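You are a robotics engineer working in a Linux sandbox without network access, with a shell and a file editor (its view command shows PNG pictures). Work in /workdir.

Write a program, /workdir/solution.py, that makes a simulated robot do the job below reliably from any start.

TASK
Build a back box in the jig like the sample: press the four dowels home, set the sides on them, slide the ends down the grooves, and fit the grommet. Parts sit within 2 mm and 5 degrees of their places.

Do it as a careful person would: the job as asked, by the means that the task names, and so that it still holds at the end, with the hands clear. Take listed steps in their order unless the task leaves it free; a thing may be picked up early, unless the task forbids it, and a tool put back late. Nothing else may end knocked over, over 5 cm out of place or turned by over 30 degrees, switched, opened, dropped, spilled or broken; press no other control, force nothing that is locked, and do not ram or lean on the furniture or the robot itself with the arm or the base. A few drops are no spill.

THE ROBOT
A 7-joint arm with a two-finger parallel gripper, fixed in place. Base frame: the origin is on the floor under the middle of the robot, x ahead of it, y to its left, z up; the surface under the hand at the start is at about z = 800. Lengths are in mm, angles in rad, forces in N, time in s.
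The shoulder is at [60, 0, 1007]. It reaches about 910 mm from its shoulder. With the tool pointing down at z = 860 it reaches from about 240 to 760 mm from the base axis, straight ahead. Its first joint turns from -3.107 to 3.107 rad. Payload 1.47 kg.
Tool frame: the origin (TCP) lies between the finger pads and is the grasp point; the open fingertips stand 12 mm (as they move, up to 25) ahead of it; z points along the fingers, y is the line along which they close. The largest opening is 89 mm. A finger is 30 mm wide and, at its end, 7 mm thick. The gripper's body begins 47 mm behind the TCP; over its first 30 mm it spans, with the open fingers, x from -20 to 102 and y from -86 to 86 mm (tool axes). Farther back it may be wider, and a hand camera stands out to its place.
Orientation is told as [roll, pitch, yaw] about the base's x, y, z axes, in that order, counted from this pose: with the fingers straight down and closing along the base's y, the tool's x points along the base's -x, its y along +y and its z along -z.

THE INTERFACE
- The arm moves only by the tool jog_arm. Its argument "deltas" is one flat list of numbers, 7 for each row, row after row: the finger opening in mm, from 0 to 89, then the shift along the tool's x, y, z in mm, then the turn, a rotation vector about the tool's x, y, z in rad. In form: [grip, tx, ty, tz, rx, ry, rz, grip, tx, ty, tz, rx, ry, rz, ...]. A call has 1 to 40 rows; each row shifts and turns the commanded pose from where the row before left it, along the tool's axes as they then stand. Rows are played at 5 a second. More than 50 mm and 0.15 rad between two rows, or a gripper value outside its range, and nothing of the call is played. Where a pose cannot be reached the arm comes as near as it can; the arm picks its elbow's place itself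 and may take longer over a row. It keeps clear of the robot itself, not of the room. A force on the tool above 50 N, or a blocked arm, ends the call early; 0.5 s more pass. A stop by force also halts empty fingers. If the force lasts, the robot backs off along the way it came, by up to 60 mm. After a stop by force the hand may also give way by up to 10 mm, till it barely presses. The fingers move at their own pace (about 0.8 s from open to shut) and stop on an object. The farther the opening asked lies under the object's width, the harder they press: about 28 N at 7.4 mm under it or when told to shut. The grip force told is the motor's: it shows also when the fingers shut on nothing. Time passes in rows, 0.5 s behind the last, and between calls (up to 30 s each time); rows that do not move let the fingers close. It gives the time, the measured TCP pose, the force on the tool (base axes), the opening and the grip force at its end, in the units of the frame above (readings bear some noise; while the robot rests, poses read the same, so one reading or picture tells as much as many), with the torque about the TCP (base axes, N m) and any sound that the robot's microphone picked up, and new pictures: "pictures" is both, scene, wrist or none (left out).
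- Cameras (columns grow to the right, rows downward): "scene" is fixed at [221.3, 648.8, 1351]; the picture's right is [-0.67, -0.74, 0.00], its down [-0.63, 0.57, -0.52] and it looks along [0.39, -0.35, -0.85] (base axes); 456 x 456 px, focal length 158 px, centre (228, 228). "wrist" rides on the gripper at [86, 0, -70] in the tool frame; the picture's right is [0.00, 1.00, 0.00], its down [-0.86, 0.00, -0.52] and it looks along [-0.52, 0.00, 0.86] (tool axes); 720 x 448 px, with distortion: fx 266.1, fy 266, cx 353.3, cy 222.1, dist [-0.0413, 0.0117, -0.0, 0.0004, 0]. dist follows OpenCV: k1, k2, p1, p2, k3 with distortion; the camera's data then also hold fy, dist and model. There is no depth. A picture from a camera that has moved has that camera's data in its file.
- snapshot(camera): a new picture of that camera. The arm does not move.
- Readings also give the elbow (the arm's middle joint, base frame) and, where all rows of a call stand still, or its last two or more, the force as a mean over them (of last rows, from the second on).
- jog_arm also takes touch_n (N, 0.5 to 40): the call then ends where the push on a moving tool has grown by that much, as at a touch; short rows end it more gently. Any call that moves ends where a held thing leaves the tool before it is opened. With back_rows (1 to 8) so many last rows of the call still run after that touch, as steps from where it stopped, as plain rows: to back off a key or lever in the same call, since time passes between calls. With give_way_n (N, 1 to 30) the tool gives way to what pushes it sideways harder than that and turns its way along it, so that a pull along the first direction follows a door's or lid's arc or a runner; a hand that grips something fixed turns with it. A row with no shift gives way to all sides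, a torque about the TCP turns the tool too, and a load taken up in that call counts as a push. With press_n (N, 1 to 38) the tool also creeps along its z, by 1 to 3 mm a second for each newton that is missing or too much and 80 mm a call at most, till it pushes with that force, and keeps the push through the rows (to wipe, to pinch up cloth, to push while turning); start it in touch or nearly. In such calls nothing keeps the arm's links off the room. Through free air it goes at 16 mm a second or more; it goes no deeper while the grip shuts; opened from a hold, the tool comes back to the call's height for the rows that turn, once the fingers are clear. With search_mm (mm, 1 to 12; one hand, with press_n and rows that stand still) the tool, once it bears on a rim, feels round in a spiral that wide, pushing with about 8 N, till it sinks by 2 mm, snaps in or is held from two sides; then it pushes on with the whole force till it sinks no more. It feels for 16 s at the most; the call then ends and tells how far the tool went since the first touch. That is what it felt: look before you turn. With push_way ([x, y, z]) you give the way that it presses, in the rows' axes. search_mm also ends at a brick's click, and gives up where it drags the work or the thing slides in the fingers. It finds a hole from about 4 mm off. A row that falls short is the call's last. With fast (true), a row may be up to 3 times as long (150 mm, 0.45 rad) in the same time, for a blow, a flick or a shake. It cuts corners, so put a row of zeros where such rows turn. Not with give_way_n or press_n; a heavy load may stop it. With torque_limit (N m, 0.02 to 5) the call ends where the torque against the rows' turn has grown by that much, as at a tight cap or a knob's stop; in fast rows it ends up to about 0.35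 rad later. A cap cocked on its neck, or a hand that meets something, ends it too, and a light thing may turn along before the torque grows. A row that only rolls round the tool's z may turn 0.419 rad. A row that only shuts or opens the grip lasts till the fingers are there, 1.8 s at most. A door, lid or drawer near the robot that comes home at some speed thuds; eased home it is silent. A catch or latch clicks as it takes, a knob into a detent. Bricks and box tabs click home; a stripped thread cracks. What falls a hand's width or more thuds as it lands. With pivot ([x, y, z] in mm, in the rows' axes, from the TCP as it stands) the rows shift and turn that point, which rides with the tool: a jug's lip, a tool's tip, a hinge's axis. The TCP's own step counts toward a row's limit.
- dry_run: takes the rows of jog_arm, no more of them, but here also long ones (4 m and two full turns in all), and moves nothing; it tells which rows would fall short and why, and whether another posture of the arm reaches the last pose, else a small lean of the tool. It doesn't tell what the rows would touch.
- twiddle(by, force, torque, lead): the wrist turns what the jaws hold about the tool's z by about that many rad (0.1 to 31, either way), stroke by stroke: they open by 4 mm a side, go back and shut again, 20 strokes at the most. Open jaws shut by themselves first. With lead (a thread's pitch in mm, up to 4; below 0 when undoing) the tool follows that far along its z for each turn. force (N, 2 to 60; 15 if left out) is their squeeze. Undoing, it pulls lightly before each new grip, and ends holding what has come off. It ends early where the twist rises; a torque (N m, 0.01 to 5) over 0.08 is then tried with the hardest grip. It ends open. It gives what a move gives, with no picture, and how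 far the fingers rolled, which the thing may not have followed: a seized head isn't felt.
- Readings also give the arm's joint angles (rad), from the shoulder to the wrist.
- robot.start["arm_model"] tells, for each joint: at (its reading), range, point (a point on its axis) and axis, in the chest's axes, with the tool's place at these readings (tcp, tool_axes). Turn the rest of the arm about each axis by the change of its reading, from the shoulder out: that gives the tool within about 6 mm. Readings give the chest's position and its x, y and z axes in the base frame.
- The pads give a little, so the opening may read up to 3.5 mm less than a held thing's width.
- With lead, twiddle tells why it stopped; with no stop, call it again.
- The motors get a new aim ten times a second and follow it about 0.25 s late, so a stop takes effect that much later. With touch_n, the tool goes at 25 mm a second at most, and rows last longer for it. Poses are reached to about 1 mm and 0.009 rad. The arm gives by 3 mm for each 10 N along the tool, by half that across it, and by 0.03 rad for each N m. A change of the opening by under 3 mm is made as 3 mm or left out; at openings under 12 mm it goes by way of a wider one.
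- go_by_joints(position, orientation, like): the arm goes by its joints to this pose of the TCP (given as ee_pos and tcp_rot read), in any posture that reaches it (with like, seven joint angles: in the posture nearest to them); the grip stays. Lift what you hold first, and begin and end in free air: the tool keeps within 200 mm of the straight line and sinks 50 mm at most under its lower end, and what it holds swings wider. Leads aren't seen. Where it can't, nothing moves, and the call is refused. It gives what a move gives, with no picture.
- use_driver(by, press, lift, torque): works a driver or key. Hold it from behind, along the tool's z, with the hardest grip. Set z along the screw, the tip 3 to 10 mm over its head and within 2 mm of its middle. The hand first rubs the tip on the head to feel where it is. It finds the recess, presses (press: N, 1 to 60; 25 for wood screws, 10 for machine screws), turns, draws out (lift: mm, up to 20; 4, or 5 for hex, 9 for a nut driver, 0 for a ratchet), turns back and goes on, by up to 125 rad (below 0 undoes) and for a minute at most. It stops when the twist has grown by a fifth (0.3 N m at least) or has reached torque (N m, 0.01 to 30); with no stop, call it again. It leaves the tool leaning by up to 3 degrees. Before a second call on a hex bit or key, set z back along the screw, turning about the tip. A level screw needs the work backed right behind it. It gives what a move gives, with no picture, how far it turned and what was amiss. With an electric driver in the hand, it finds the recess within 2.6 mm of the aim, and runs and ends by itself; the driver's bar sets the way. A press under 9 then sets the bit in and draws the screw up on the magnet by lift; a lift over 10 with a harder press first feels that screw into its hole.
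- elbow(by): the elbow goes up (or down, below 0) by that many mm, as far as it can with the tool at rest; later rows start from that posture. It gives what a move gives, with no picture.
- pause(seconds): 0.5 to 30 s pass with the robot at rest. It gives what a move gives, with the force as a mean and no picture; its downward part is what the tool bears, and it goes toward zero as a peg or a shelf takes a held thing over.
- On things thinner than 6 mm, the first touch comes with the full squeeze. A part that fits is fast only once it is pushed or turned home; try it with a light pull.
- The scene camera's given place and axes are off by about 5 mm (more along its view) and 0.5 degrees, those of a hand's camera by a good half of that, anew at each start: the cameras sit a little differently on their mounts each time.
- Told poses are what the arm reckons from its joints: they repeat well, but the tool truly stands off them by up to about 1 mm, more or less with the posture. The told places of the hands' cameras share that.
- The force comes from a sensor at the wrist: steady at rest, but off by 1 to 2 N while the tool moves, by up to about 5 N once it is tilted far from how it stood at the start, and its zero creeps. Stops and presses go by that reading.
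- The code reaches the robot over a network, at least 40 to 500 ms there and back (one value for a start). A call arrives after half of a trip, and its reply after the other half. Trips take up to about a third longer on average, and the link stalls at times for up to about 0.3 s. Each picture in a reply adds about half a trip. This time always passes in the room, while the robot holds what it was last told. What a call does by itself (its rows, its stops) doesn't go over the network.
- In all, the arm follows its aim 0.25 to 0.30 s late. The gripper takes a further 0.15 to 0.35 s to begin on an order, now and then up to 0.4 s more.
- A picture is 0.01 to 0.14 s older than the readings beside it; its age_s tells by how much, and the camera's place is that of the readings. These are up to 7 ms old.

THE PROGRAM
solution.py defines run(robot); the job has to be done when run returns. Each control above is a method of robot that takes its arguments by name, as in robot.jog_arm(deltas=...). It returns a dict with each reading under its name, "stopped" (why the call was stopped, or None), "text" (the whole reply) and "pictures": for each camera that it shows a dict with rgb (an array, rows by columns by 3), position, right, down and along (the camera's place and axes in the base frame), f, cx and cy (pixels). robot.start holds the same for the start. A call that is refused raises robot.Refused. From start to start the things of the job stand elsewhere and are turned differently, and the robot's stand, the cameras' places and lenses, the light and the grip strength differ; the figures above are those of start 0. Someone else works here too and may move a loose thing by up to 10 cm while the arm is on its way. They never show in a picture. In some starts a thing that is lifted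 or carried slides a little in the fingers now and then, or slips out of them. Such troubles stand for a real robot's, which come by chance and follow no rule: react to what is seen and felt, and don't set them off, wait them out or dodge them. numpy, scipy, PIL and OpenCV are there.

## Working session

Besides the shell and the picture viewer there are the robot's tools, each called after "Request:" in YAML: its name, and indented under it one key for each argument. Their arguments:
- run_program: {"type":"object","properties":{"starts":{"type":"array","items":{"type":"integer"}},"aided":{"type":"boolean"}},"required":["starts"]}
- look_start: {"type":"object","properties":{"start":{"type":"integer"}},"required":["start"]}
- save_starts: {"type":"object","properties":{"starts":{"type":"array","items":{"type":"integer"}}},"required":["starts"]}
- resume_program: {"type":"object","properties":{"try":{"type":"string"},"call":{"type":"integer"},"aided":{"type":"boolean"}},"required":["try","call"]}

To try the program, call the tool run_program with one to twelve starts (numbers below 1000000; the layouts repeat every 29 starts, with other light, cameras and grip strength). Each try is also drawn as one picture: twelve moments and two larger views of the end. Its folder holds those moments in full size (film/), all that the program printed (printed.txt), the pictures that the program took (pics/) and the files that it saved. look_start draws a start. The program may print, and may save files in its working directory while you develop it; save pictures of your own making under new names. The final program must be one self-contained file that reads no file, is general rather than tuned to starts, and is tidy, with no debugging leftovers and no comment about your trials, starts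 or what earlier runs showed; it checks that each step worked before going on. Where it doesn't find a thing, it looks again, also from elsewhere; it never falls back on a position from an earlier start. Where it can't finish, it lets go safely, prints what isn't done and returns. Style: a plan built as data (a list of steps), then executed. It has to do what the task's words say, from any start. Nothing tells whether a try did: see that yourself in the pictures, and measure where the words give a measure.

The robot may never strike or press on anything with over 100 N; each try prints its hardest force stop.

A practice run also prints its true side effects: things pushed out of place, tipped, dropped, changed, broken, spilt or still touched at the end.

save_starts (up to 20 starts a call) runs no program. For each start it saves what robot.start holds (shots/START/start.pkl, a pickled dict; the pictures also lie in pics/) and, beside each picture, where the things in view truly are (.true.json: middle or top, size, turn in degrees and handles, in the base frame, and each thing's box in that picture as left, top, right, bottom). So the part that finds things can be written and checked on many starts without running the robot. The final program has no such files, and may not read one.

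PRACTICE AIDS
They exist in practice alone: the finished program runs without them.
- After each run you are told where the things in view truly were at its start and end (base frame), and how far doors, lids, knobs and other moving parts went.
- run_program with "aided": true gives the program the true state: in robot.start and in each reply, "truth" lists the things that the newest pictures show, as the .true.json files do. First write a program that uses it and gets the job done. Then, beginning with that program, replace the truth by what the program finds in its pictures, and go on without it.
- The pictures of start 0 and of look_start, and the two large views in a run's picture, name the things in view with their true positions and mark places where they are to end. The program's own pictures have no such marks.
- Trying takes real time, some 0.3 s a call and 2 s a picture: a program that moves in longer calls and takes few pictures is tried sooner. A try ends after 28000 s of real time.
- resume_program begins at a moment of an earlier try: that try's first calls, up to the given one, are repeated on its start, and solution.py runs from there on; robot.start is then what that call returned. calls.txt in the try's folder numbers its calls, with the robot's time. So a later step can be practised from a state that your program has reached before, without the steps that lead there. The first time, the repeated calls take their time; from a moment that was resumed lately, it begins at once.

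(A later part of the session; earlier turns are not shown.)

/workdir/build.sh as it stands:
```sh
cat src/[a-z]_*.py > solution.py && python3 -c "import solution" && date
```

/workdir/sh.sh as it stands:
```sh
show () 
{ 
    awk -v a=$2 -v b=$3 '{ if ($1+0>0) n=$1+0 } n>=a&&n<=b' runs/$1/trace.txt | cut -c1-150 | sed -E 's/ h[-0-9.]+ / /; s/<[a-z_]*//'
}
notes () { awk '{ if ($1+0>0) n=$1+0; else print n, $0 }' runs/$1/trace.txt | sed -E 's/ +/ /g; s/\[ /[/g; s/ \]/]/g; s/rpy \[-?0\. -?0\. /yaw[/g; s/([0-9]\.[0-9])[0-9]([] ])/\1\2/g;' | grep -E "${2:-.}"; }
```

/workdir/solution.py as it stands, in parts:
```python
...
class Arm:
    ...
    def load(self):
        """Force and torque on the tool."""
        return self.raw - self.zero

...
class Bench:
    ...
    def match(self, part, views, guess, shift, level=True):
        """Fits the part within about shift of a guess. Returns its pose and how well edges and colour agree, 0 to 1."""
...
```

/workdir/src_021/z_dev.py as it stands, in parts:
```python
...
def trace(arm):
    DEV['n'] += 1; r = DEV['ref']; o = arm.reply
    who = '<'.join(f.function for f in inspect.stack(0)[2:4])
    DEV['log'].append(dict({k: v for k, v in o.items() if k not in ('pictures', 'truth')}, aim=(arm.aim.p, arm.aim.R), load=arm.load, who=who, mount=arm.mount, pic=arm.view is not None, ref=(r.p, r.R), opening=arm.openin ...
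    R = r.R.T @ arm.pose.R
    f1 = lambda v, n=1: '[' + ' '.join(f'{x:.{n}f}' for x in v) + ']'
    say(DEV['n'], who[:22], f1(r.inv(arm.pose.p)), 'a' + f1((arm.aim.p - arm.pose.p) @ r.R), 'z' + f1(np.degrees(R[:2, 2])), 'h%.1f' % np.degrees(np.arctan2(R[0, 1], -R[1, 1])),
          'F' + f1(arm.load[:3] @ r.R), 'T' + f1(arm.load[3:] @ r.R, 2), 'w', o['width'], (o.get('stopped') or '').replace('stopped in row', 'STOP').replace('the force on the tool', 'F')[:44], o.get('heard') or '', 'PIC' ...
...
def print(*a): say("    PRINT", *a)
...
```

View /workdir/runs/022_start125/film.png

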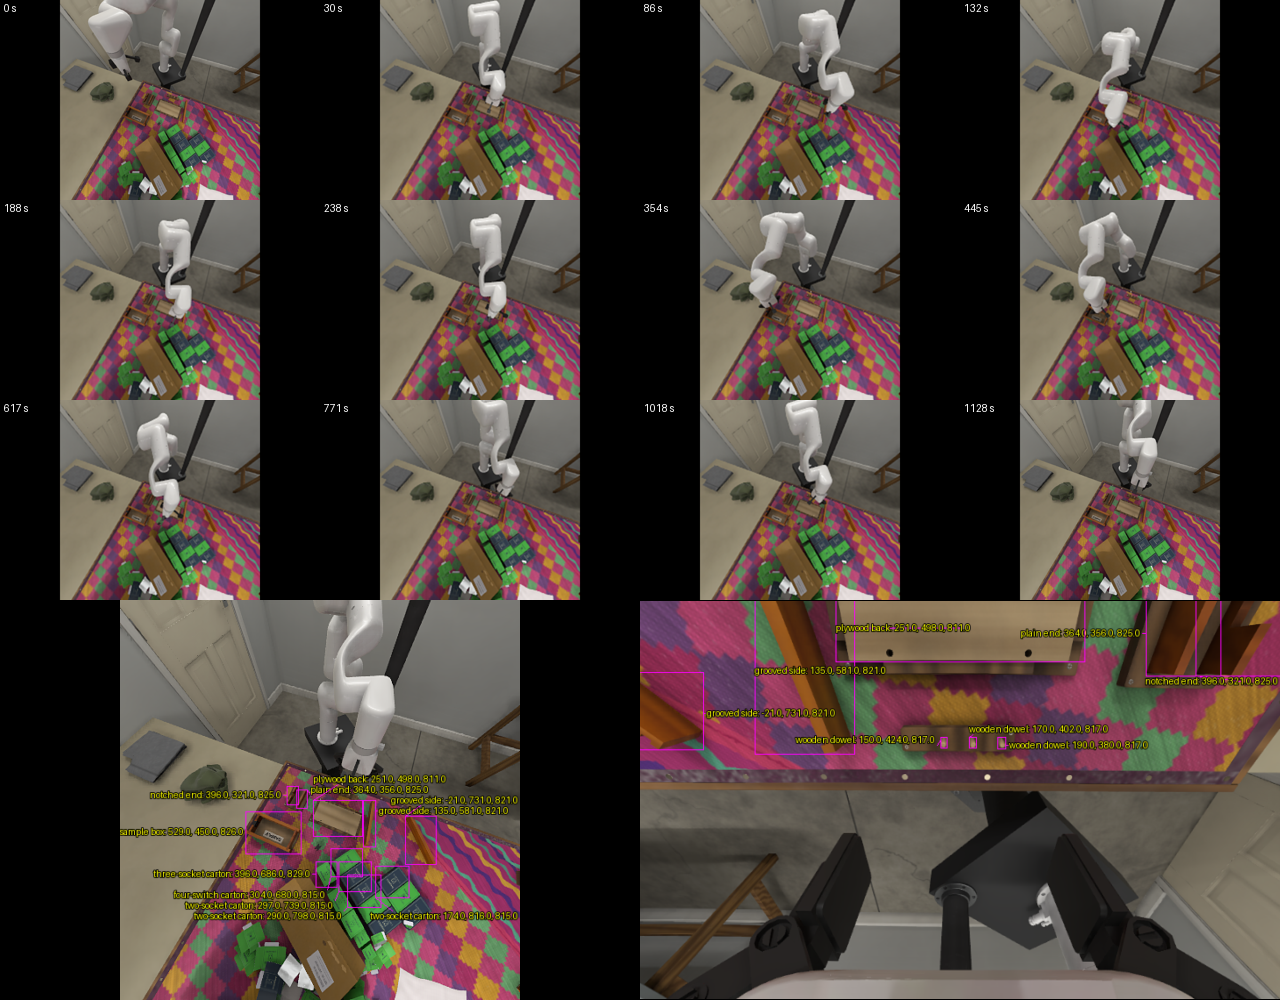

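```bash
cd /workdir && cp solution.py sol_022.py; ls runs/022_start125; ls runs/022_start125/pics | grep png | tr '\n' ' '; head -50 runs/022_start125/calls.txt | cut -c1-200; cat dev.py; cat mont.py
```

```text
calls.txt
film
film.png
pics
printed.txt
solution.py
000_scene.png 000_wrist.png 001_wrist.png 003_wrist.png 005_wrist.png 006_wrist.png 008_wrist.png 010_wrist.png 012_wrist.png 014_wrist.png 017_wrist.png 018_wrist.png 020_wrist.png 021_wrist.png 023_wrist.png 025_wrist.png 026_wrist.png 028_wrist.png 030_wrist.png 031_wrist.png 033_wrist.png 035_wrist.png 036_wrist.png 038_wrist.png 042_wrist.png 045_wrist.png 082_wrist.png 083_wrist.png 084_wrist.png 086_wrist.png 087_wrist.png 089_wrist.png 090_wrist.png 091_wrist.png 093_wrist.png 094_wrist.png 095_wrist.png 097_wrist.png 098_wrist.png 099_wrist.png 102_wrist.png 103_wrist.png 104_wrist.png 106_wrist.png 107_wrist.png 108_wrist.png 109_wrist.png 111_wrist.png 112_wrist.png 113_wrist.png 115_wrist.png 116_wrist.png 117_wrist.png 118_wrist.png 120_wrist.png 122_wrist.png 124_wrist.png 126_wrist.png 128_wrist.png 133_wrist.png 139_wrist.png 141_wrist.png 143_wrist.png 145_wrist.png 148_wrist.png 149_wrist.png 150_wrist.png 152_wrist.png 155_wrist.png 158_wrist.png 159_wrist.png 160_wrist.png 162_wrist.png 163_wrist.png 164_wrist.png 166_wrist.png 172_wrist.png 176_wrist.png 177_wrist.png 179_wrist.png 182_wrist.png 184_wrist.png 186_wrist.png 188_wrist.png 191_wrist.png 193_wrist.png 195_wrist.png 197_wrist.png 198_wrist.png 199_wrist.png 202_wrist.png 203_wrist.png 204_wrist.png 209_wrist.png 213_wrist.png 215_wrist.png 216_wrist.png 218_wrist.png 220_wrist.png 221_wrist.png 222_wrist.png 223_wrist.png 225_wrist.png 226_wrist.png 227_wrist.png 228_wrist.png 230_wrist.png 232_wrist.png 234_wrist.png 237_wrist.png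 240_wrist.png 241_wrist.png 242_wrist.png 243_wrist.png 244_wrist.png 245_wrist.png 248_wrist.png 250_wrist.png 252_wrist.png 254_wrist.png 256_wrist.png 257_wrist.png 259_wrist.png 262_wrist.png 264_wrist.png 266_wrist.png 270_wrist.png 272_wrist.png 274_wrist.png 276_wrist.png 278_wrist.png 280_wrist.png 282_wrist.png 284_wrist.png 286_wrist.png 288_wrist.png 289_wrist.png 290_wrist.png 293_wrist.png 297_wrist.png 299_wrist.png 301_wrist.png 303_wrist.png 305_wrist.png 306_wrist.png 307_wrist.png 310_wrist.png 312_wrist.png 314_wrist.png 316_wrist.png 317_wrist.png 318_wrist.png 320_wrist.png 322_wrist.png 325_wrist.png 327_wrist.png 329_wrist.png 330_wrist.png 331_wrist.png 332_wrist.png 333_wrist.png 334_wrist.png 335_wrist.png 337_wrist.png 339_wrist.png 341_wrist.png 343_wrist.png 345_wrist.png 347_wrist.png 349_wrist.png 1 8.3 s jog_arm
2 14.5 s jog_arm
3 19.4 s jog_arm
4 24.8 s jog_arm
5 30.1 s jog_arm
6 35.4 s jog_arm
7 40.7 s jog_arm
8 44.8 s jog_arm
9 49.7 s jog_arm
10 54.5 s jog_arm
11 58.0 s jog_arm
12 61.5 s jog_arm
13 65.0 s jog_arm
14 85.7 s jog_arm
15 89.8 s jog_arm
16 93.9 s jog_arm
17 115.9 s jog_arm
18 120.0 s jog_arm
19 124.2 s jog_arm
20 132.1 s jog_arm
21 136.2 s jog_arm
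22 140.3 s jog_arm
23 144.6 s jog_arm
24 146.7 s jog_arm
25 148.6 s jog_arm
26 150.1 s jog_arm
27 152.2 s jog_arm
28 154.1 s jog_arm
29 159.5 s jog_arm
30 161.6 s jog_arm
31 163.1 s jog_arm
32 164.6 s jog_arm
33 166.6 s jog_arm
34 168.1 s jog_arm
35 169.6 s jog_arm
36 171.0 s jog_arm
37 172.9 s jog_arm
38 174.4 s jog_arm
39 176.3 s jog_arm
40 178.2 s jog_arm
41 179.9 s jog_arm
42 182.4 s jog_arm
43 185.1 s jog_arm
44 186.8 s jog_arm
45 188.5 s jog_arm
46 190.2 s jog_arm
47 191.9 s jog_arm
48 193.4 s jog_arm
49 195.1 s jog_arm
50 196.8 s jog_arm
import json,glob,pickle,sys,os
import numpy as np
for f in sorted(glob.glob('/workdir/src/[a-z]_*.py')): exec(compile(open(f).read(),f,'exec'))
globals().pop("print",None)
from mont import mont
np.set_printoptions(suppress=True,linewidth=200,precision=2)
CAM_IN_TOOL=Pose((86.7,.6,-71.4),np.array([(0,1,.0027),(-.8563,.0015,-.5165),(-.5165,-.0023,.8563)]).T)
def loadview(f,mount=np.zeros(6),opening=89,cit=CAM_IN_TOOL):
    d=json.load(open(f.replace('.png','.json'))); d['rgb']=cv2.imread(f)[...,::-1].copy()
    v=View(d,None,opening,mount); v.tool=v.told*cit.inv; v.file=f; return v
def draw(v,things,z=3,pad=25,gam=.6,box=None):
    pts=[]
    for sh,P in things:
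        p,_=sh.edges(P.inv(v.pose.p)); p=P(p); pts.append(v.pixel(p[v.sees(p)]))
    a=np.vstack(pts)
    if box is None:
        if not len(a): return np.zeros((10,10,3),np.uint8)
        x0,y0=np.maximum(a.min(0)-pad,0).astype(int); x1,y1=(a.max(0)+pad).astype(int)
    else: x0,y0,x1,y1=box
    im=(255*(v.rgb[y0:y1,x0:x1,::-1]/255.)**gam).astype(np.uint8); im=cv2.resize(im,None,fx=z,fy=z,interpolation=cv2.INTER_CUBIC)
    for q,c in zip(pts,[(0,255,0),(255,255,0),(0,255,255),(255,0,255)]*9):
        for u in q: cv2.circle(im,tuple(np.rint(((u-[x0,y0]+.5)*z-.5)*16).astype(int)),14,c,-1,cv2.LINE_AA,4)
    return im
class runviews:
    def __init__(s,run):
        s.log=pickle.load(open(f'runs/{run}/log.pkl','rb')); F=sorted(glob.glob(f'runs/{run}/pics/*_wrist.png'),key=lambda f:int(f.split('/')[-1].split('_')[0])); F=[f for f in F if not f.endswith('/000_wrist.png')]
        s.F=dict(zip([i+1 for i,o in enumerate(s.log) if o['pic']],F))
    def __iter__(s): return iter(s.F)
    def __contains__(s,k): return k in s.F
    def __getitem__(s,k):
        f=s.F[k]; o=s.log[k-1]; d=json.load(open(f.replace('.png','.json'))); d['rgb']=cv2.imread(f)[...,::-1].copy()
        tool=Pose(o['ee_pos'],Rotation.from_euler('xyz',o['tcp_rot']).as_matrix()@FINGERS_DOWN)
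        v=View(d,tool,o['width'],s.log[-1]['mount']); v.file=f; v.who=o['who']; v.back=Pose(*s.log[-1]['ref']); return v
def cut(v,box,z=3,gam=.7):
    x0,y0,x1,y1=box; im=v.rgb[y0:y1,x0:x1,::-1].astype(float); im=255*np.clip(im/np.percentile(im,99.5),0,1)**gam
    return cv2.resize(im.astype(np.uint8),None,fx=z,fy=z,interpolation=cv2.INTER_CUBIC)
def crop(v,p,r=30,z=3,gam=1.2):
    c=np.clip(v.pixel(p).astype(int),r,[720-r,448-r]); return cut(v,(c[0]-r,c[1]-r,c[0]+r,c[1]+r),z=z,gam=gam)
import sys,cv2,numpy as np
def mont(ims,cols):
    h=max(i.shape[0] for i in ims);w=max(i.shape[1] for i in ims)
    rows=(len(ims)+cols-1)//cols
    o=np.zeros((rows*h,cols*w,3),np.uint8)
    for k,i in enumerate(ims):
        if i.ndim==2: i=cv2.cvtColor(i,cv2.COLOR_GRAY2BGR)
        o[k//cols*h:k//cols*h+i.shape[0],k%cols*w:k%cols*w+i.shape[1]]=i
    return o
if __name__=='__main__':
    out=sys.argv[1];cols=int(sys.argv[2])
    ims=[]
    for f in sys.argv[3:]:
        i=cv2.imread(f);cv2.putText(i,f[-40:],(3,14),0,0.45,(0,255,255),1);ims.append(i)
    cv2.imwrite(out,mont(ims,cols))
```

```bash
cd /workdir && P=runs/022_start125/pics; python3 mont.py v/a.png 2 $P/042_wrist.png $P/045_wrist.png $P/082_wrist.png $P/083_wrist.png; sed -n 50,75p runs/022_start125/calls.txt | tr '\n' ';'
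```

```text
50 196.8 s jog_arm;51 198.2 s jog_arm;52 200.2 s jog_arm;53 201.7 s jog_arm;54 204.2 s jog_arm;55 205.9 s jog_arm;56 207.4 s jog_arm;57 210.0 s jog_arm;58 211.7 s jog_arm;59 214.0 s jog_arm;60 219.2 s jog_arm;61 221.1 s jog_arm;62 225.2 s jog_arm;63 229.3 s jog_arm;64 238.2 s jog_arm;65 242.3 s jog_arm;66 246.4 s jog_arm;67 255.6 s jog_arm;68 259.7 s jog_arm;69 263.8 s jog_arm;70 273.2 s jog_arm;71 277.4 s jog_arm;72 281.5 s jog_arm;73 290.7 s jog_arm;74 292.5 s elbow;75 296.4 s jog_arm;
```

View /workdir/v/a.png

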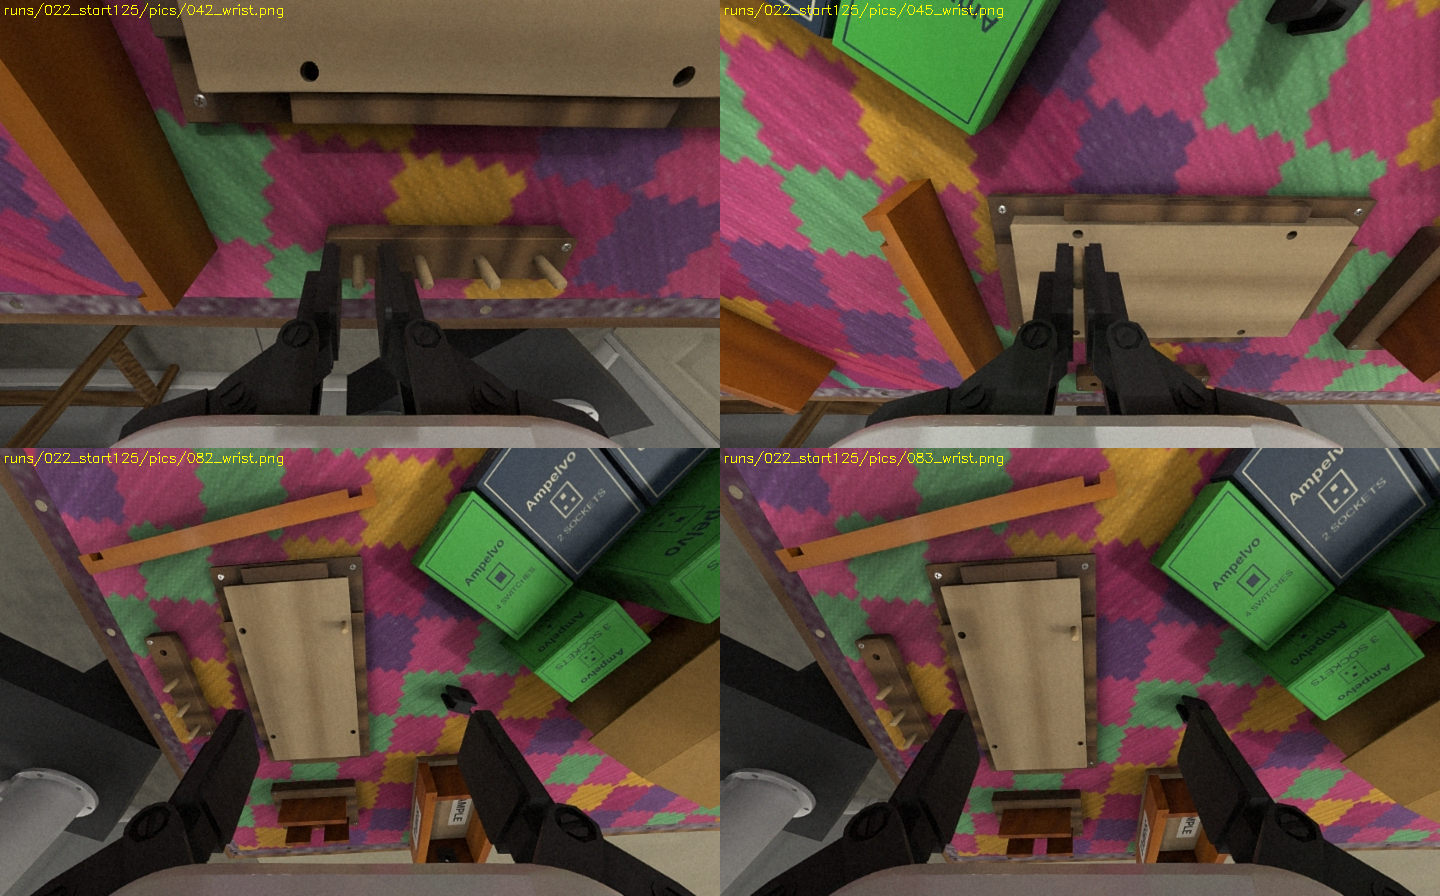

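```bash
cd /workdir && sh build.sh && cat >> solution.py <<'EOF'
PLAN = PLAN[:6]
ATTEMPTS = 1
EOF
P=runs/022_start120/pics; ls $P | grep png | tr '\n' ' ' | cut -c1-1200; echo;  P=runs/022_start123/pics; ls $P | grep png | tr '\n' ' ' | cut -c1-1400
```

```text
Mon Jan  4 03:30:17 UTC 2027
000_scene.png 000_wrist.png 002_wrist.png 004_wrist.png 005_wrist.png 007_wrist.png 009_wrist.png 011_wrist.png 013_wrist.png 016_wrist.png 017_wrist.png 019_wrist.png 020_wrist.png 022_wrist.png 024_wrist.png 025_wrist.png 027_wrist.png 029_wrist.png 030_wrist.png 032_wrist.png 034_wrist.png 035_wrist.png 037_wrist.png 042_wrist.png 045_wrist.png 093_wrist.png 098_wrist.png 101_wrist.png 161_wrist.png 163_wrist.png 164_wrist.png 165_wrist.png 166_wrist.png 168_wrist.png 169_wrist.png 170_wrist.png 171_wrist.png 172_wrist.png 174_wrist.png 175_wrist.png 176_wrist.png 177_wrist.png 178_wrist.png 180_wrist.png 185_wrist.png 189_wrist.png 191_wrist.png 192_wrist.png 193_wrist.png 194_wrist.png 195_wrist.png 197_wrist.png 200_wrist.png 208_wrist.png 209_wrist.png 210_wrist.png 211_wrist.png 213_wrist.png 214_wrist.png 215_wrist.png 217_wrist.png 218_wrist.png 219_wrist.png 221_wrist.png 222_wrist.png 223_wrist.png 224_wrist.png 225_wrist.png 226_wrist.png 230_wrist.png 237_wrist.png 239_wrist.png 240_wrist.png 241_wrist.png 242_wrist.png 243_wrist.png 244_wrist.png 248_wrist.png 252_wrist.png 280_wrist.png 283_wrist.png 288_wrist.png 318_wrist.png 321_wrist.png 324_wrist.png 350_wrist.

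000_scene.png 000_wrist.png 001_wrist.png 003_wrist.png 004_wrist.png 006_wrist.png 008_wrist.png 010_wrist.png 012_wrist.png 015_wrist.png 016_wrist.png 018_wrist.png 019_wrist.png 021_wrist.png 023_wrist.png 024_wrist.png 026_wrist.png 028_wrist.png 029_wrist.png 031_wrist.png 033_wrist.png 034_wrist.png 036_wrist.png 040_wrist.png 043_wrist.png 079_wrist.png 083_wrist.png 086_wrist.png 118_wrist.png 122_wrist.png 125_wrist.png 154_wrist.png 157_wrist.png 161_wrist.png 322_wrist.png 323_wrist.png 324_wrist.png 325_wrist.png 328_wrist.png 330_wrist.png 332_wrist.png 335_wrist.png 338_wrist.png 366_wrist.png 369_wrist.png 372_wrist.png 391_wrist.png 394_wrist.png 398_wrist.png 417_wrist.png 420_wrist.png 423_wrist.png 441_wrist.png 445_wrist.png 448_wrist.png 464_wrist.png 467_wrist.png 470_wrist.png 489_wrist.png 490_wrist.png 
```

Request:
run_program:
  starts: [125,120,123]
  aided: true

```text
start 125: the program ran to its end; ended at 399 s after 158 calls; force stops 0; side effects: none; picture: runs/023_start125/film.png
truly, at the start (base frame, mm): grooved side middle [135.0, 581.0, 821.0], turned 51.0 degrees; grooved side middle [-21.0, 731.0, 821.0], turned 80.0 degrees; plain end middle [364.0, 356.0, 825.0], turned -47.0 degrees; notched end middle [396.0, 321.0, 825.0], turned -47.0 degrees; cable grommet middle [384.0, 583.0, 813.0], turned -67.0 degrees; sample box middle [529.0, 450.0, 826.0], turned -47.0 degrees; plywood back middle [251.0, 498.0, 811.0], turned -47.0 degrees
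truly, at the end (base frame, mm): grooved side middle [135.0, 581.0, 821.0], turned 51.0 degrees; grooved side middle [-21.0, 731.0, 821.0], turned 80.0 degrees; plain end middle [364.0, 356.0, 825.0], turned -47.0 degrees; notched end middle [396.0, 321.0, 825.0], turned -47.0 degrees; wooden dowel middle [176.0, 514.0, 821.0], turned -47.0 degrees; wooden dowel middle [261.0, 424.0, 821.0], turned -47.0 degrees; plywood back middle [251.0, 499.0, 811.0], turned -47.0 degrees; four-switch carton middle [304.0, 680.0, 815.0], turned 97.0 degrees; two-socket carton middle [297.0, 739.0, 815.0], turned 97.0 degrees; three-socket carton middle [396.0, 686.0, 829.0], turned -85.0 degrees; sample box middle [529.0, 450.0, 826.0], turned -47.0 degrees; two-socket carton middle [174.0, 816.0, 815.0], turned -83.0 degrees; two-socket carton middle [290.0, 798.0, 815.0], turned -83.0 degrees
truly, parts that move: shipping carton lid turns from 0 (shut) to 170 (open) degrees: -0 at the start, -0 to -0 on the way, -0 at the end

start 120: the program ran to its end; ended at 416 s after 165 calls; force stops 1, the hardest at 50 N; side effects: none; picture: runs/023_start120/film.png
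truly, at the start (base frame, mm): grooved side middle [172.0, 619.0, 821.0], turned 106.0 degrees; grooved side middle [241.0, 708.0, 821.0], turned 124.0 degrees; plain end middle [596.0, 368.0, 825.0], turned -41.0 degrees; notched end middle [633.0, 336.0, 825.0], turned -41.0 degrees; cable grommet middle [477.0, 345.0, 813.0], turned 27.0 degrees; wooden dowel middle [354.0, 434.0, 817.0], turned -41.0 degrees; wooden dowel middle [377.0, 414.0, 817.0], turned -41.0 degrees; wooden dowel middle [399.0, 395.0, 817.0], turned -41.0 degrees; wooden dowel middle [422.0, 375.0, 817.0], turned -41.0 degrees; plywood back middle [470.0, 499.0, 811.0], turned -41.0 degrees
truly, at the end (base frame, mm): grooved side middle [172.0, 619.0, 821.0], turned 106.0 degrees; grooved side middle [241.0, 708.0, 821.0], turned 124.0 degrees; plain end middle [596.0, 368.0, 825.0], turned -41.0 degrees; notched end middle [633.0, 336.0, 825.0], turned -41.0 degrees; cable grommet middle [477.0, 345.0, 813.0], turned 27.0 degrees; wooden dowel middle [395.0, 506.0, 820.0], turned -41.0 degrees; wooden dowel middle [488.0, 424.0, 821.0], turned -42.0 degrees; plywood back middle [470.0, 498.0, 811.0], turned -41.0 degrees; four-switch carton middle [504.0, 685.0, 815.0], turned 103.0 degrees; two-socket carton middle [491.0, 743.0, 815.0], turned 102.0 degrees; three-socket carton middle [595.0, 700.0, 829.0], turned -79.0 degrees; sample box middle [751.0, 478.0, 826.0], turned -41.0 degrees; two-socket carton middle [361.0, 806.0, 815.0], turned -77.0 degrees; two-socket carton middle [478.0, 800.0, 815.0], turned -77.0 degrees
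truly, parts that move: shipping carton lid turns from 0 (shut) to 170 (open) degrees: -0 at the start, -0 to -0 on the way, -0 at the end

start 123: the program ran to its end; ended at 402 s after 161 calls; force stops 0; side effects: none; picture: runs/023_start123/film.png
truly, at the start (base frame, mm): grooved side middle [336.0, 632.0, 821.0], turned 13.0 degrees; grooved side middle [196.0, 732.0, 821.0], turned 92.0 degrees; plain end middle [553.0, 356.0, 825.0], turned -52.0 degrees; notched end middle [583.0, 318.0, 825.0], turned -52.0 degrees; cable grommet middle [525.0, 211.0, 813.0], turned -65.0 degrees; wooden dowel middle [327.0, 466.0, 817.0], turned -52.0 degrees; wooden dowel middle [345.0, 442.0, 817.0], turned -52.0 degrees; wooden dowel middle [364.0, 418.0, 817.0], turned -52.0 degrees; wooden dowel middle [382.0, 395.0, 817.0], turned -52.0 degrees; plywood back middle [453.0, 508.0, 811.0], turned -52.0 degrees
truly, at the end (base frame, mm): grooved side middle [336.0, 632.0, 821.0], turned 13.0 degrees; grooved side middle [196.0, 732.0, 821.0], turned 92.0 degrees; plain end middle [553.0, 356.0, 825.0], turned -52.0 degrees; notched end middle [583.0, 318.0, 825.0], turned -52.0 degrees; cable grommet middle [525.0, 211.0, 813.0], turned -65.0 degrees; wooden dowel middle [380.0, 529.0, 820.0], turned -58.0 degrees; wooden dowel middle [456.0, 431.0, 821.0], turned -52.0 degrees; plywood back middle [453.0, 508.0, 811.0], turned -52.0 degrees; four-switch carton middle [520.0, 685.0, 815.0], turned 92.0 degrees; two-socket carton middle [518.0, 744.0, 815.0], turned 92.0 degrees; three-socket carton middle [613.0, 682.0, 829.0], turned -90.0 degrees; sample box middle [726.0, 436.0, 826.0], turned -52.0 degrees; two-socket carton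 middle [401.0, 830.0, 815.0], turned -88.0 degrees; two-socket carton middle [516.0, 803.0, 815.0], turned -88.0 degrees
truly, parts that move: shipping carton lid turns from 0 (shut) to 170 (open) degrees: -0 at the start, -0 to -0 on the way, -0 at the end
```

```bash
cd /workdir && . ./sh.sh; for s in 125 120 123; do echo == $s; notes 023_start$s 'proud|PRINT|sunk|calib' | cut -c1-110 | tr '\n' ';'; echo; done; show 023_start125 8 11; show 023_start125 42 62
```

```text
== 125
9 calib [251.4 498.6 -0.8 -2.6 3.8 3.0 -0. 0. -0.] 5 rms 2.2;35 sunk [0.5 1.4] depth 2.3 offset [0.1 0.0 5.7];43 proud 7.3;56 proud -0.1;69 sunk [0.9 1.1] depth 2.6 offset [0.1 -0.0 5.4];76 proud 7.3;89 proud -0.2;103 sunk [0.8 1.3] depth 2.7 offset [0.0 0.1 5.3];110 proud 7.3;120 proud -0.1;135 sunk [0.3 1.3] depth 2.9 offset [0.1 -0.0 5.1];145 proud 6.9;155 proud -0.1;158 PRINT Not fitted: far side, near side, plain end, notched end, grommet;
== 120
9 calib [469.6 498.4 -0.7 -1.5 -3.1 5.8 0. 0. -0.] 5 rms 0.46;34 sunk [1. 1.3] depth 2.9 offset [-0.0 -0.0 5.1];44 proud 6.93;57 proud -0.07;73 sunk [0.7 1.3] depth 2.8 offset [0.0 -0.2 5.2];81 proud 7.03;93 proud -1.57;107 sunk [0.8 1.2] depth 2.8 offset [0.2 -0.1 5.2];115 proud 7.23;127 proud -1.47;141 sunk [0.6 1.1] depth 2.7 offset [-0.0 0.1 5.3];150 proud 7.23;162 proud -0.17;165 PRINT Not fitted: far side, near side, plain end, notched end, grommet;
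== 123
8 calib [452.2 507.6 -0.9 -1.9 0.6 0.5 0. 0. 0.] 5 rms 0.38;34 sunk [0.8 1.4] depth 2.8 offset [0.2 -0.3 5.2];45 proud 7.21;55 proud 0.01;70 sunk [1. 1.1] depth 3.1 offset [-0.0 0.2 4.9];81 proud 6.91;89 proud -0.19;103 sunk [0.7 1.2] depth 2.8 offset [-0.1 -0.7 5.2];111 proud 7.81;123 proud -0.99;138 sunk [0.8 1.1] depth 2.6 offset [-0.0 -0.2 5.4];146 proud 7.31;158 proud 0.01;161 PRINT Not fitted: far side, near side, plain end, notched end, grommet;
8 travel [-0.4 -19.9 49.9] a[0.4 -0.1 0.1] z[0.2 -0.0] F[-0.2 0.3 -0.1] T[-0.05 0.02 0.02] w 0.0   PIC
9 rise [-0.0 -19.6 23.4] a[-0.1 -0.4 0.0] z[0.2 -0.0] F[-0.3 0.6 0.3] T[-0.09 -0.04 0.03] w 0.0 STOP 20: F changed by as much as was as
    calib [251.49 498.67  -0.82  -2.6    3.85   3.03  -0.     0.    -0.  ] 5 rms 2.2
    tips [ 0.    0.25 25.  ] plywood [126.42 106.89  78.1 ]
    STEP find_loose_parts
10 travel [-329.8 -60.5 218.2] a[-0.2 0.9 0.2] z[0.1 19.6] F[0.1 1.0 1.0] T[-0.18 0.03 0.03] w 88.8   PIC
11 travel [-130.3 -59.5 218.8] a[0.3 -0.0 -0.4] z[0.1 19.6] F[0.2 0.8 0.6] T[-0.15 0.04 0.04] w 88.8   PIC
42 travel [-62.1 44.4 60.8] a[-0.1 -0.4 0.0] z[0.3 0.0] F[-0.1 -0.0 0.0] T[-0.03 -0.04 -0.01] w 0.0   
43 rise [-62.0 44.6 50.3] a[-0.2 -0.4 0.0] z[0.3 0.0] F[0.0 -0.3 1.1] T[0.09 -0.00 0.00] w 0.0 STOP 10: F changed by as much as was ask
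    proud 7.3
44 bear [-61.4 44.3 49.4] a[-0.3 -1.3 -3.2] z[-0.3 -0.2] F[-0.1 0.0 4.4] T[0.06 -0.01 0.02] w 0.0   
45 bear [-62.3 44.9 48.9] a[0.5 -2.8 -6.6] z[-0.1 0.5] F[0.3 0.0 8.6] T[0.04 -0.02 0.01] w 0.0   
46 bear [-61.8 44.8 48.0] a[1.0 -4.1 -9.8] z[0.1 -0.2] F[0.0 -0.1 12.5] T[0.03 -0.04 0.00] w 0.0   
47 bear [-62.5 44.4 47.6] a[2.1 -5.1 -13.5] z[0.3 0.1] F[-0.3 0.0 17.3] T[0.02 -0.08 0.01] w 0.0   
48 bear [-61.0 43.4 46.1] a[1.6 -5.1 -16.0] z[0.3 -0.3] F[0.2 -0.3 20.1] T[0.04 -0.02 0.00] w 0.0   
49 bear [-62.6 44.6 45.8] a[2.9 -6.4 -19.9] z[-0.1 0.2] F[0.4 0.5 24.4] T[0.04 -0.01 -0.01] w 0.0   
50 bear [-61.0 45.2 45.4] a[2.7 -7.8 -23.4] z[0.1 0.2] F[0.4 0.4 27.9] T[0.01 -0.01 0.00] w 0.0   
51 bear [-61.2 44.7 42.2] a[2.7 -8.9 -24.2] z[0.0 -0.1] F[1.1 0.3 29.7] T[0.03 -0.01 0.00] w 0.0  snap 
52 bear [-61.4 43.6 42.7] a[-0.4 -0.6 -0.7] z[-0.1 -0.2] F[-0.1 0.1 2.4] T[0.00 -0.04 0.00] w 0.0   
53 bear [-62.3 45.0 44.3] a[-0.4 -0.4 -0.3] z[0.0 0.2] F[-0.2 0.2 0.2] T[0.02 -0.03 0.01] w 0.0   
54 rise [-62.4 44.9 52.7] a[-0.3 -0.3 -0.4] z[0.0 0.2] F[0.0 -0.1 -0.0] T[0.03 0.02 0.00] w 0.0   
55 settle [-61.7 44.1 52.5] a[-0.8 -0.5 -0.2] z[0.0 0.2] F[-0.1 -0.0 0.1] T[0.06 -0.01 -0.01] w 0.0   
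56 rise [-62.3 43.9 42.9] a[-0.2 -0.3 0.0] z[0.0 0.2] F[-0.1 0.5 0.6] T[-0.06 0.00 0.02] w 0.0 STOP 8: F changed by as much as was aske
    proud -0.1
57 rise [-62.2 43.7 49.0] a[-0.3 -0.1 -0.1] z[0.0 0.2] F[0.2 -0.0 -0.0] T[-0.03 0.04 0.01] w 0.0   
    STEP persist dowel 2
    grip [0. 0. 2.] rpy [180.   0.   0.] 0.04
58 travel [44.9 -125.1 59.0] a[-0.2 0.1 0.0] z[0.0 0.2] F[0.0 0.3 -0.1] T[-0.04 -0.03 0.02] w 15.9   PIC
    match dowel 2 [  45.21 -124.68    1.  ] rpy [ 0.  0. 90.] 0.91 1.0
59 settle [44.9 -124.8 46.8] a[0.1 0.1 0.2] z[0.0 0.2] F[-0.2 0.3 0.1] T[-0.06 -0.04 0.02] w 15.9   
60 rise [44.8 -124.7 28.0] a[0.2 -0.0 0.0] z[0.0 0.2] F[0.7 -0.2 -0.2] T[0.03 0.11 0.00] w 15.9   
61 pick [44.8 -124.7 27.9] a[0.1 0.0 0.1] z[0.0 0.2] F[0.3 -0.0 0.2] T[0.02 0.02 0.01] w 15.9   PIC
    match dowel 2 [  45.17 -124.76    1.  ] rpy [ 0.  0. 90.] 0.91 1.0
62 grip [44.8 -124.7 27.9] a[0.1 0.0 0.1] z[0.0 0.2] F[0.3 -0.0 0.1] T[0.01 0.05 0.01] w 5.9   
```

```bash
cd /workdir && cp sol_022.py solution.py; python3 - <<'EOF'
import glob,re,numpy as np
vals={}
for f in sorted(glob.glob('runs/02[013]_*/trace.txt')+glob.glob('runs/019_*/trace.txt')):
    part=None;last=None
    for l in open(f):
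        if 'STEP' in l:
            if last is not None: vals.setdefault(re.sub(r' \d','',part),[]).append(last)
            part=l.split('STEP')[1].strip(); last=None
        if l.strip().startswith('proud'): last=float(l.split()[1])
for k,v in vals.items(): print(k,len(v),np.percentile(v,[0,5,25,50,75,95,100]).round(2))
EOF
```

```text
persist dowel 109 [-1.6  -1.24 -0.87 -0.19  0.1   0.32  0.44]
persist far side 25 [-0.17  0.01  0.2   0.31  0.65  1.14  1.63]
persist near side 24 [-0.3  -0.07  0.03  0.11  0.23  0.33  0.4 ]
persist plain end 24 [-0.27 -0.16 -0.07  0.1   0.4   0.94  1.75]
persist notched end 24 [-0.27 -0.2  -0.07  0.02  0.14  0.23  0.4 ]
persist grommet 24 [-0.37 -0.3  -0.12  0.02  0.12  0.21  0.43]
```

```bash
cd /workdir && . ./sh.sh; show 023_start120 81 94;  show 023_start120 121 127; show 023_start123 117 123; python3 - <<'EOF'
import glob,re,numpy as np
v=[]
for f in sorted(glob.glob('runs/02[013]_*/trace.txt')+glob.glob('runs/019_*/trace.txt')):
    part=None;last=None
    for l in open(f):
        if 'STEP' in l:
            if last is not None and 'dowel' in part: v.append(last)
            part=l.split('STEP')[1].strip(); last=None
        if l.strip().startswith('proud'): last=float(l.split()[1])
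print(np.histogram(v,np.arange(-1.8,.7,.2))[0])
EOF
cat snaps.py presses.py | head -60
```

```text
81 rise [61.0 43.8 50.0] a[0.7 0.4 0.0] z[0.1 -0.2] F[0.2 0.2 0.8] T[-0.02 0.02 -0.01] w 0.0 STOP 10: F changed by as much as was asked
    proud 7.03
82 bear [61.4 43.7 49.7] a[0.3 -0.7 -4.3] z[0.1 0.1] F[0.4 -0.2 4.7] T[0.01 0.05 -0.01] w 0.0   
83 bear [61.3 43.6 48.7] a[0.1 -1.8 -8.0] z[-0.1 -0.3] F[0.3 0.0 8.4] T[-0.03 0.04 -0.01] w 0.0   
84 bear [60.2 43.0 47.9] a[0.9 -2.3 -11.8] z[-0.2 0.0] F[-0.2 0.2 12.0] T[-0.00 0.05 0.00] w 0.0   
85 bear [60.3 43.5 47.4] a[1.3 -3.2 -15.9] z[0.0 -0.1] F[-0.7 0.3 16.1] T[-0.01 0.04 -0.01] w 0.0   
86 bear [60.0 44.2 46.0] a[1.7 -4.8 -19.1] z[-0.0 0.3] F[-0.9 0.4 20.3] T[0.02 0.04 -0.01] w 0.0   
87 bear [60.4 44.0 45.6] a[1.6 -6.1 -23.3] z[-0.3 -0.0] F[-0.9 0.1 24.2] T[0.04 0.05 -0.01] w 0.0   
88 bear [60.4 43.9 45.3] a[1.5 -7.3 -27.6] z[-0.1 -0.3] F[-0.8 0.5 28.6] T[0.01 0.02 0.00] w 0.0   
89 bear [60.6 43.9 45.1] a[1.2 -8.3 -31.3] z[-0.1 0.1] F[-0.9 -0.5 33.0] T[-0.00 0.09 0.00] w 0.0   
90 bear [61.2 44.2 41.0] a[0.0 0.0 0.0] z[-0.0 -0.3] F[-0.1 -2.2 33.3] T[-0.02 0.04 -0.01] w 0.0 STOP 3: F passed its limit at 50 N 
91 press_home [61.2 44.0 41.2] a[-0.1 0.2 -0.2] z[-0.0 -0.3] F[0.6 -0.0 1.1] T[-0.01 0.04 -0.01] w 0.0   
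92 rise [62.1 44.0 52.1] a[-1.0 0.2 -0.1] z[-0.0 -0.3] F[0.3 0.2 0.1] T[-0.05 0.05 0.00] w 0.0   
93 rise [62.1 44.2 41.4] a[-0.9 -0.0 0.0] z[-0.0 -0.3] F[-0.0 -0.3 0.6] T[0.00 -0.04 0.00] w 0.0 STOP 9: F changed by as much as was as
    proud -1.57
94 rise [61.9 44.0 47.5] a[-0.7 0.2 -0.1] z[-0.0 -0.3] F[-0.0 0.1 0.1] T[-0.00 -0.01 -0.01] w 0.0   
    STEP persist dowel 3
    grip [0. 0. 2.] rpy [180.   0.   0.] 0.01
121 bear [-61.8 -43.0 45.4] a[0.7 -7.2 -19.9] z[0.0 0.0] F[0.2 0.6 24.0] T[0.00 0.03 0.00] w 0.0   
122 bear [-61.6 -45.1 40.5] a[1.1 -6.3 -19.0] z[-0.1 -0.5] F[0.3 0.3 23.1] T[-0.02 -0.01 0.00] w 0.0  snap 
123 bear [-60.7 -43.3 41.5] a[-0.2 -0.0 -1.0] z[0.0 -0.3] F[0.1 -0.1 2.8] T[-0.04 0.03 -0.01] w 0.0   
124 bear [-61.8 -42.5 42.1] a[0.1 -0.0 0.6] z[0.0 0.2] F[0.1 0.2 0.3] T[-0.04 0.02 -0.01] w 0.0   
125 rise [-62.0 -42.2 52.6] a[0.3 -0.2 -0.4] z[0.0 0.2] F[0.1 -0.0 0.4] T[0.00 0.01 0.00] w 0.0   
126 settle [-61.8 -43.6 52.3] a[-0.4 -0.4 -0.1] z[0.0 0.2] F[-0.0 0.1 0.3] T[-0.02 -0.01 -0.01] w 0.0   
127 rise [-62.4 -43.9 41.5] a[0.3 -0.1 0.0] z[0.0 0.2] F[0.1 -0.1 0.8] T[-0.03 0.03 0.00] w 0.0 STOP 9: F changed by as much as was ask
    proud -1.47
117 bear [-61.8 -43.9 45.4] a[1.9 -6.1 -20.0] z[-0.2 -0.3] F[0.5 -0.2 22.9] T[-0.02 -0.06 0.01] w 0.0   
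118 bear [-62.9 -45.3 40.9] a[3.1 -5.6 -19.8] z[0.3 -0.5] F[-0.4 0.3 22.9] T[-0.01 -0.03 0.01] w 0.0  snap 
119 bear [-62.5 -43.4 41.4] a[0.5 -0.3 -1.2] z[0.0 0.0] F[-0.2 -0.1 2.7] T[-0.04 0.02 0.00] w 0.0   
120 bear [-62.6 -43.3 42.6] a[0.1 0.0 -0.1] z[-0.0 -0.1] F[-0.0 0.2 0.5] T[-0.02 -0.02 0.01] w 0.0   
121 rise [-62.5 -43.4 52.3] a[-0.0 0.1 0.5] z[-0.0 -0.1] F[0.1 0.1 -0.1] T[-0.01 0.04 0.00] w 0.0   
122 settle [-62.3 -43.4 52.3] a[0.3 -0.6 0.5] z[-0.0 -0.1] F[0.1 0.2 -0.1] T[-0.02 0.01 0.00] w 0.0   
123 rise [-62.4 -43.7 42.0] a[0.4 -0.3 0.0] z[-0.0 -0.1] F[-0.1 -0.4 0.8] T[0.02 -0.04 0.01] w 0.0 STOP 10: F changed by as much as was
    proud -0.99
[ 0  3  3 11 18 12  3  1 15 31  9  3]
import re,glob,sys
for f in sorted(glob.glob(f'runs/{sys.argv[1]}_*/trace.txt')):
    L=open(f).read().split('\n'); out=[]
    for i,l in enumerate(L):
        if ' snap ' in l:
            F=lambda k:float(re.findall(r'F\[(.*?)\]',k)[0].split()[2])
            rel=[k for k in L[:i] if 'released' in k]
            m=re.search(r'at (\d+) N',l)
            out.append(f'{F(L[i-1]) if "F[" in L[i-1] else 0:.0f}>{F(l):.0f}'+(f'!{m[1]}' if m else '')+(' ('+','.join(f'{float(x):.0f}' for x in re.findall(r'rpy \[(.*?)\]',rel[-1])[0].split()[:2])+')' if rel else ''))
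    if out: print(f[5:-10],*out,sep='  ')
import pickle,numpy as np,glob,sys
from solution import *
for run in sorted(glob.glob('runs/'+sys.argv[1])):
    L=pickle.load(open(f'{run}/log.pkl','rb'))
    for i,o in enumerate(L):
        p=o['job']['part']
        if o['who'] in('rise<press_home','rise<feel_top') and 'dowel' in p and L[i+1]['who']=='bear<press':
            R=o['ref'][1]; s=''; p0=np.array(o['ee_pos'])
            for k in L[i+1:i+22]:
                if k['who']!='bear<press': break
                F=k['load'][:3]@R; d=(k['ee_pos']-p0)@R
                s+=f"|{F[2]:.0f} r{100*F[0]/F[2]:.0f},{100*F[1]/F[2]:.0f} d{d[0]:.0f},{d[1]:.0f},{-d[2]:.0f}".replace('-0','0')+('*' if k.get('heard') else '')+('B' if k.get('stopped') else '')
            lean=np.degrees(np.arccos(min(1,-o['aim'][1][2,2])))
            if lean>float(sys.argv[2]) or '*' not in s: print(run[14:],p[-1],i+1,'L%.0f'%lean,s)
```

```bash
cd /workdir && sed -n 95,135p runs/022_start120/calls.txt | awk '{printf "%s:%.1f ", $1, $2-p; p=$2}'; cp sol_022.py solution.py; cat >> solution.py <<'EOF'

def run(robot):
    print({k: robot.start.get(k) for k in ("ee_pos", "contact_force", "width", "stopped")})
    def jog(rows, **o):
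        r = robot.jog_arm(deltas=[float(v) for row in rows for v in row], **o)
        print(r["ee_pos"], r["contact_force"], r["width"], r["stopped"]); return r
    z = [[0] * 7] * 2
    jog([[0, 0, 0, -5, 0, 0, 0]] * 2 + z)
    jog([[0, 0, 0, 1, 0, 0, 0]] * 30, touch_n=1.5)
    r = jog(z, pictures="wrist")
    jog([[0, 0, 0, -8, 0, 0, 0], [0, -30, 0, 0, 0, 0, 0]] + z)
    jog([[0, 0, 0, 1, 0, 0, 0]] * 40, touch_n=1.5)
    r = jog([[89, 0, 0, -30, 0, 0, 0]] * 2 + [[89] + [0] * 6] * 3, pictures="wrist")
    T = r["truth"]; T = T["things"] if isinstance(T, dict) else T
    print([(t["centre"], t["tilt"]) for t in T if "dowel" in t["name"]])
EOF
```

```text
95:280.6 96:1.5 97:2.0 98:1.7 99:1.8 100:1.9 101:1.5 102:1.5 103:1.5 104:1.5 105:2.0 106:1.7 107:1.7 108:1.9 109:1.5 110:1.5 111:1.6 112:1.4 113:1.6 114:2.0 115:1.7 116:1.7 117:1.6 118:1.8 119:1.5 120:1.5 121:1.6 122:1.5 123:1.6 124:1.7 125:2.0 126:1.6 127:2.6 128:1.5 129:3.9 130:1.7 131:2.4 132:4.0 133:4.2 134:4.1 135:8.6 
```

Request:
resume_program:
  try: "022_start125"
  call: 59
  aided: true

```text
start 125: the program ran to its end; ended at 237 s after 6 calls; force stops 0; side effects: none; picture: runs/024_start125/film.png
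truly, at the start (base frame, mm): grooved side middle [135.0, 581.0, 821.0], turned 51.0 degrees; grooved side middle [-21.0, 731.0, 821.0], turned 80.0 degrees; plain end middle [364.0, 356.0, 825.0], turned -47.0 degrees; notched end middle [396.0, 321.0, 825.0], turned -47.0 degrees; cable grommet middle [384.0, 583.0, 813.0], turned -67.0 degrees; sample box middle [529.0, 450.0, 826.0], turned -47.0 degrees; plywood back middle [251.0, 498.0, 811.0], turned -47.0 degrees
truly, at the end (base frame, mm): grooved side middle [135.0, 581.0, 821.0], turned 51.0 degrees; grooved side middle [-21.0, 731.0, 821.0], turned 80.0 degrees; plain end middle [364.0, 356.0, 825.0], turned -47.0 degrees; notched end middle [396.0, 321.0, 825.0], turned -47.0 degrees; wooden dowel middle [241.0, 574.0, 821.0], turned -47.0 degrees; wooden dowel middle [150.0, 424.0, 817.0], turned -47.0 degrees; wooden dowel middle [170.0, 402.0, 817.0], turned -47.0 degrees; plywood back middle [251.0, 498.0, 811.0], turned -47.0 degrees; four-switch carton middle [304.0, 680.0, 815.0], turned 97.0 degrees; two-socket carton middle [297.0, 739.0, 815.0], turned 97.0 degrees; three-socket carton middle [396.0, 686.0, 829.0], turned -85.0 degrees; two-socket carton middle [290.0, 798.0, 815.0], turned -83.0 degrees; two-socket carton middle [174.0, 816.0, 815.0], turned -83.0 degrees; three-socket carton middle [390.0, 783.0, 835.0], turned -83.0 degrees; four-switch carton middle [283.0, 856.0, 815.0], turned 97.0 degrees; four-switch carton middle [167.0, 874.0, 815.0], turned 97.0 degrees
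truly, parts that move: shipping carton lid turns from 0 (shut) to 170 (open) degrees: -0 at the start, -0 to -0 on the way, -0 at the end
{'ee_pos': [241.3, 574.0, 902.7], 'contact_force': [0.0, 0.7, 0.5], 'width': 10.0, 'stopped': None}
[241.0, 573.4, 913.0] [0.3, 0.5, 0.2] 0.0 None
[241.0, 574.0, 883.4] [0.1, 0.8, 0.6] 0.0 None
[241.0, 574.0, 883.6] [0.0, 0.8, 0.6] 0.0 None
[218.5, 553.2, 890.4] [0.4, 0.9, 0.5] 0.0 None
[219.6, 554.2, 850.0] [0.3, 0.3, 0.2] 0.0 None
[218.3, 553.3, 910.5] [0.1, 1.2, 0.6] 88.8 None
[([241.0, 574.0, 821.0], 2), ([150.0, 424.0, 817.0], 0), ([170.0, 402.0, 817.0], 0)]
```

Request:
resume_program:
  try: "022_start125"
  call: 57
  aided: true

```text
start 125: the program ran to its end; ended at 230 s after 6 calls; force stops 0; side effects: none; picture: runs/025_start125/film.png
truly, at the start (base frame, mm): grooved side middle [135.0, 581.0, 821.0], turned 51.0 degrees; grooved side middle [-21.0, 731.0, 821.0], turned 80.0 degrees; plain end middle [364.0, 356.0, 825.0], turned -47.0 degrees; notched end middle [396.0, 321.0, 825.0], turned -47.0 degrees; cable grommet middle [384.0, 583.0, 813.0], turned -67.0 degrees; sample box middle [529.0, 450.0, 826.0], turned -47.0 degrees; plywood back middle [251.0, 498.0, 811.0], turned -47.0 degrees
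truly, at the end (base frame, mm): grooved side middle [135.0, 581.0, 821.0], turned 51.0 degrees; grooved side middle [-21.0, 731.0, 821.0], turned 80.0 degrees; plain end middle [364.0, 356.0, 825.0], turned -47.0 degrees; notched end middle [396.0, 321.0, 825.0], turned -47.0 degrees; wooden dowel middle [241.0, 574.0, 821.0], turned -47.0 degrees; wooden dowel middle [150.0, 424.0, 817.0], turned -47.0 degrees; wooden dowel middle [170.0, 402.0, 817.0], turned -47.0 degrees; plywood back middle [251.0, 498.0, 811.0], turned -47.0 degrees; four-switch carton middle [304.0, 680.0, 815.0], turned 97.0 degrees; two-socket carton middle [297.0, 739.0, 815.0], turned 97.0 degrees; three-socket carton middle [396.0, 686.0, 829.0], turned -85.0 degrees; two-socket carton middle [290.0, 798.0, 815.0], turned -83.0 degrees; two-socket carton middle [174.0, 816.0, 815.0], turned -83.0 degrees; three-socket carton middle [390.0, 783.0, 835.0], turned -83.0 degrees; four-switch carton middle [283.0, 856.0, 815.0], turned 97.0 degrees; four-switch carton middle [167.0, 874.0, 815.0], turned 97.0 degrees
truly, parts that move: shipping carton lid turns from 0 (shut) to 170 (open) degrees: -0 at the start, -0 to -0 on the way, -0 at the end
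{'ee_pos': [241.4, 574.2, 878.0], 'contact_force': [0.0, 1.1, 0.1], 'width': 0.0, 'stopped': None}
[241.5, 574.4, 888.2] [-0.1, 0.6, 0.8] 0.0 None
[241.1, 574.9, 858.6] [-0.1, 0.8, 0.7] 0.0 None
[241.1, 574.9, 858.6] [0.1, 0.7, 0.8] 0.0 None
[218.9, 554.1, 864.8] [0.1, 0.6, 0.6] 0.0 None
[219.2, 554.8, 840.7] [0.4, 0.6, 0.5] 0.0 stopped in row 28: the force on the tool changed by as much as was asked; the commanded pose now lies on the row's line, as far along as the tool got
[218.7, 553.1, 900.6] [-0.1, 0.9, 0.5] 88.8 None
[([241.0, 574.0, 821.0], 1), ([150.0, 424.0, 817.0], 0), ([170.0, 402.0, 817.0], 0)]
```

```bash
cd /workdir && cp sol_022.py solution.py; cat >> solution.py <<'EOF'

def run(robot):
    print(robot.start["text"][:900], robot.start.get("stopped"), list(robot.start))
EOF
python3 - <<'EOF'
import pickle,glob,re,collections
C=collections.Counter()
for f in glob.glob('runs/0[12]*/log.pkl'):
    try: L=pickle.load(open(f,'rb'))
    except Exception as e: continue
    for o in L:
        if not isinstance(o,dict) or 'text' not in o: continue
        for l in o['text'].split('\n'):
            if re.match(r'(time_s|ee_pos|tcp_rot|contact_force|torque|width|gripper_force|joint angles|elbow|chest|mean force|picture|wrist)',l): continue
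            C[(re.sub(r'[-0-9.]+','#',l)[:170], bool(o.get('stopped')))]+=1
for k,v in C.most_common(40): print(v,k)
EOF
```

```text
19513 ("joints allow a turn about the tool's z of: [#, #]", False)
4635 ('stops so far: #, the hardest at # N', False)
1662 ("joints allow a turn about the tool's z of: [#, #]", True)
1599 ("stopped in row #: the force on the tool changed by as much as was asked; the commanded pose now lies on the row's line, as far along as the tool got", True)
1146 ('stops so far: #', False)
385 ('stops so far: #, the hardest at # N', True)
193 ('out of reach, approached as far as the arm can: row #', False)
184 ('heard: snap', False)
111 ('stops so far: #', True)
22 ('stopped in row #: the held thing left the tool; the commanded pose is now the measured one', True)
21 ('stopped in row #: the arm was blocked; the commanded pose is now the measured one', True)
19 ('out of reach, approached as far as the arm can: row # (row #: joint # at its end (# is at the shoulder); short by # mm and # rad)', False)
17 ('stopped in row #: the force on the tool passed its limit at # N (the readings are from after the stop); the commanded pose is now the measured one', True)
15 ('heard: snap', True)
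6 ('out of reach, approached as far as the arm can: row # (row #: the arm is stretched; short by # mm and # rad)', False)
3 ("stopped in row #: the arm was blocked (arm near the robot's body); the commanded pose is now the measured one", True)
2 ("out of reach, approached as far as the arm can: row # (row #: the arm would meet the robot's body; short by # mm and # rad)", False)
1 ('out of reach, approached as far as the arm can: row # (row #: joint #, # at its end (# is at the shoulder); short by # mm and # rad)', False)
1 ('heard: thud', True)
1 ('heard: thud', False)
```

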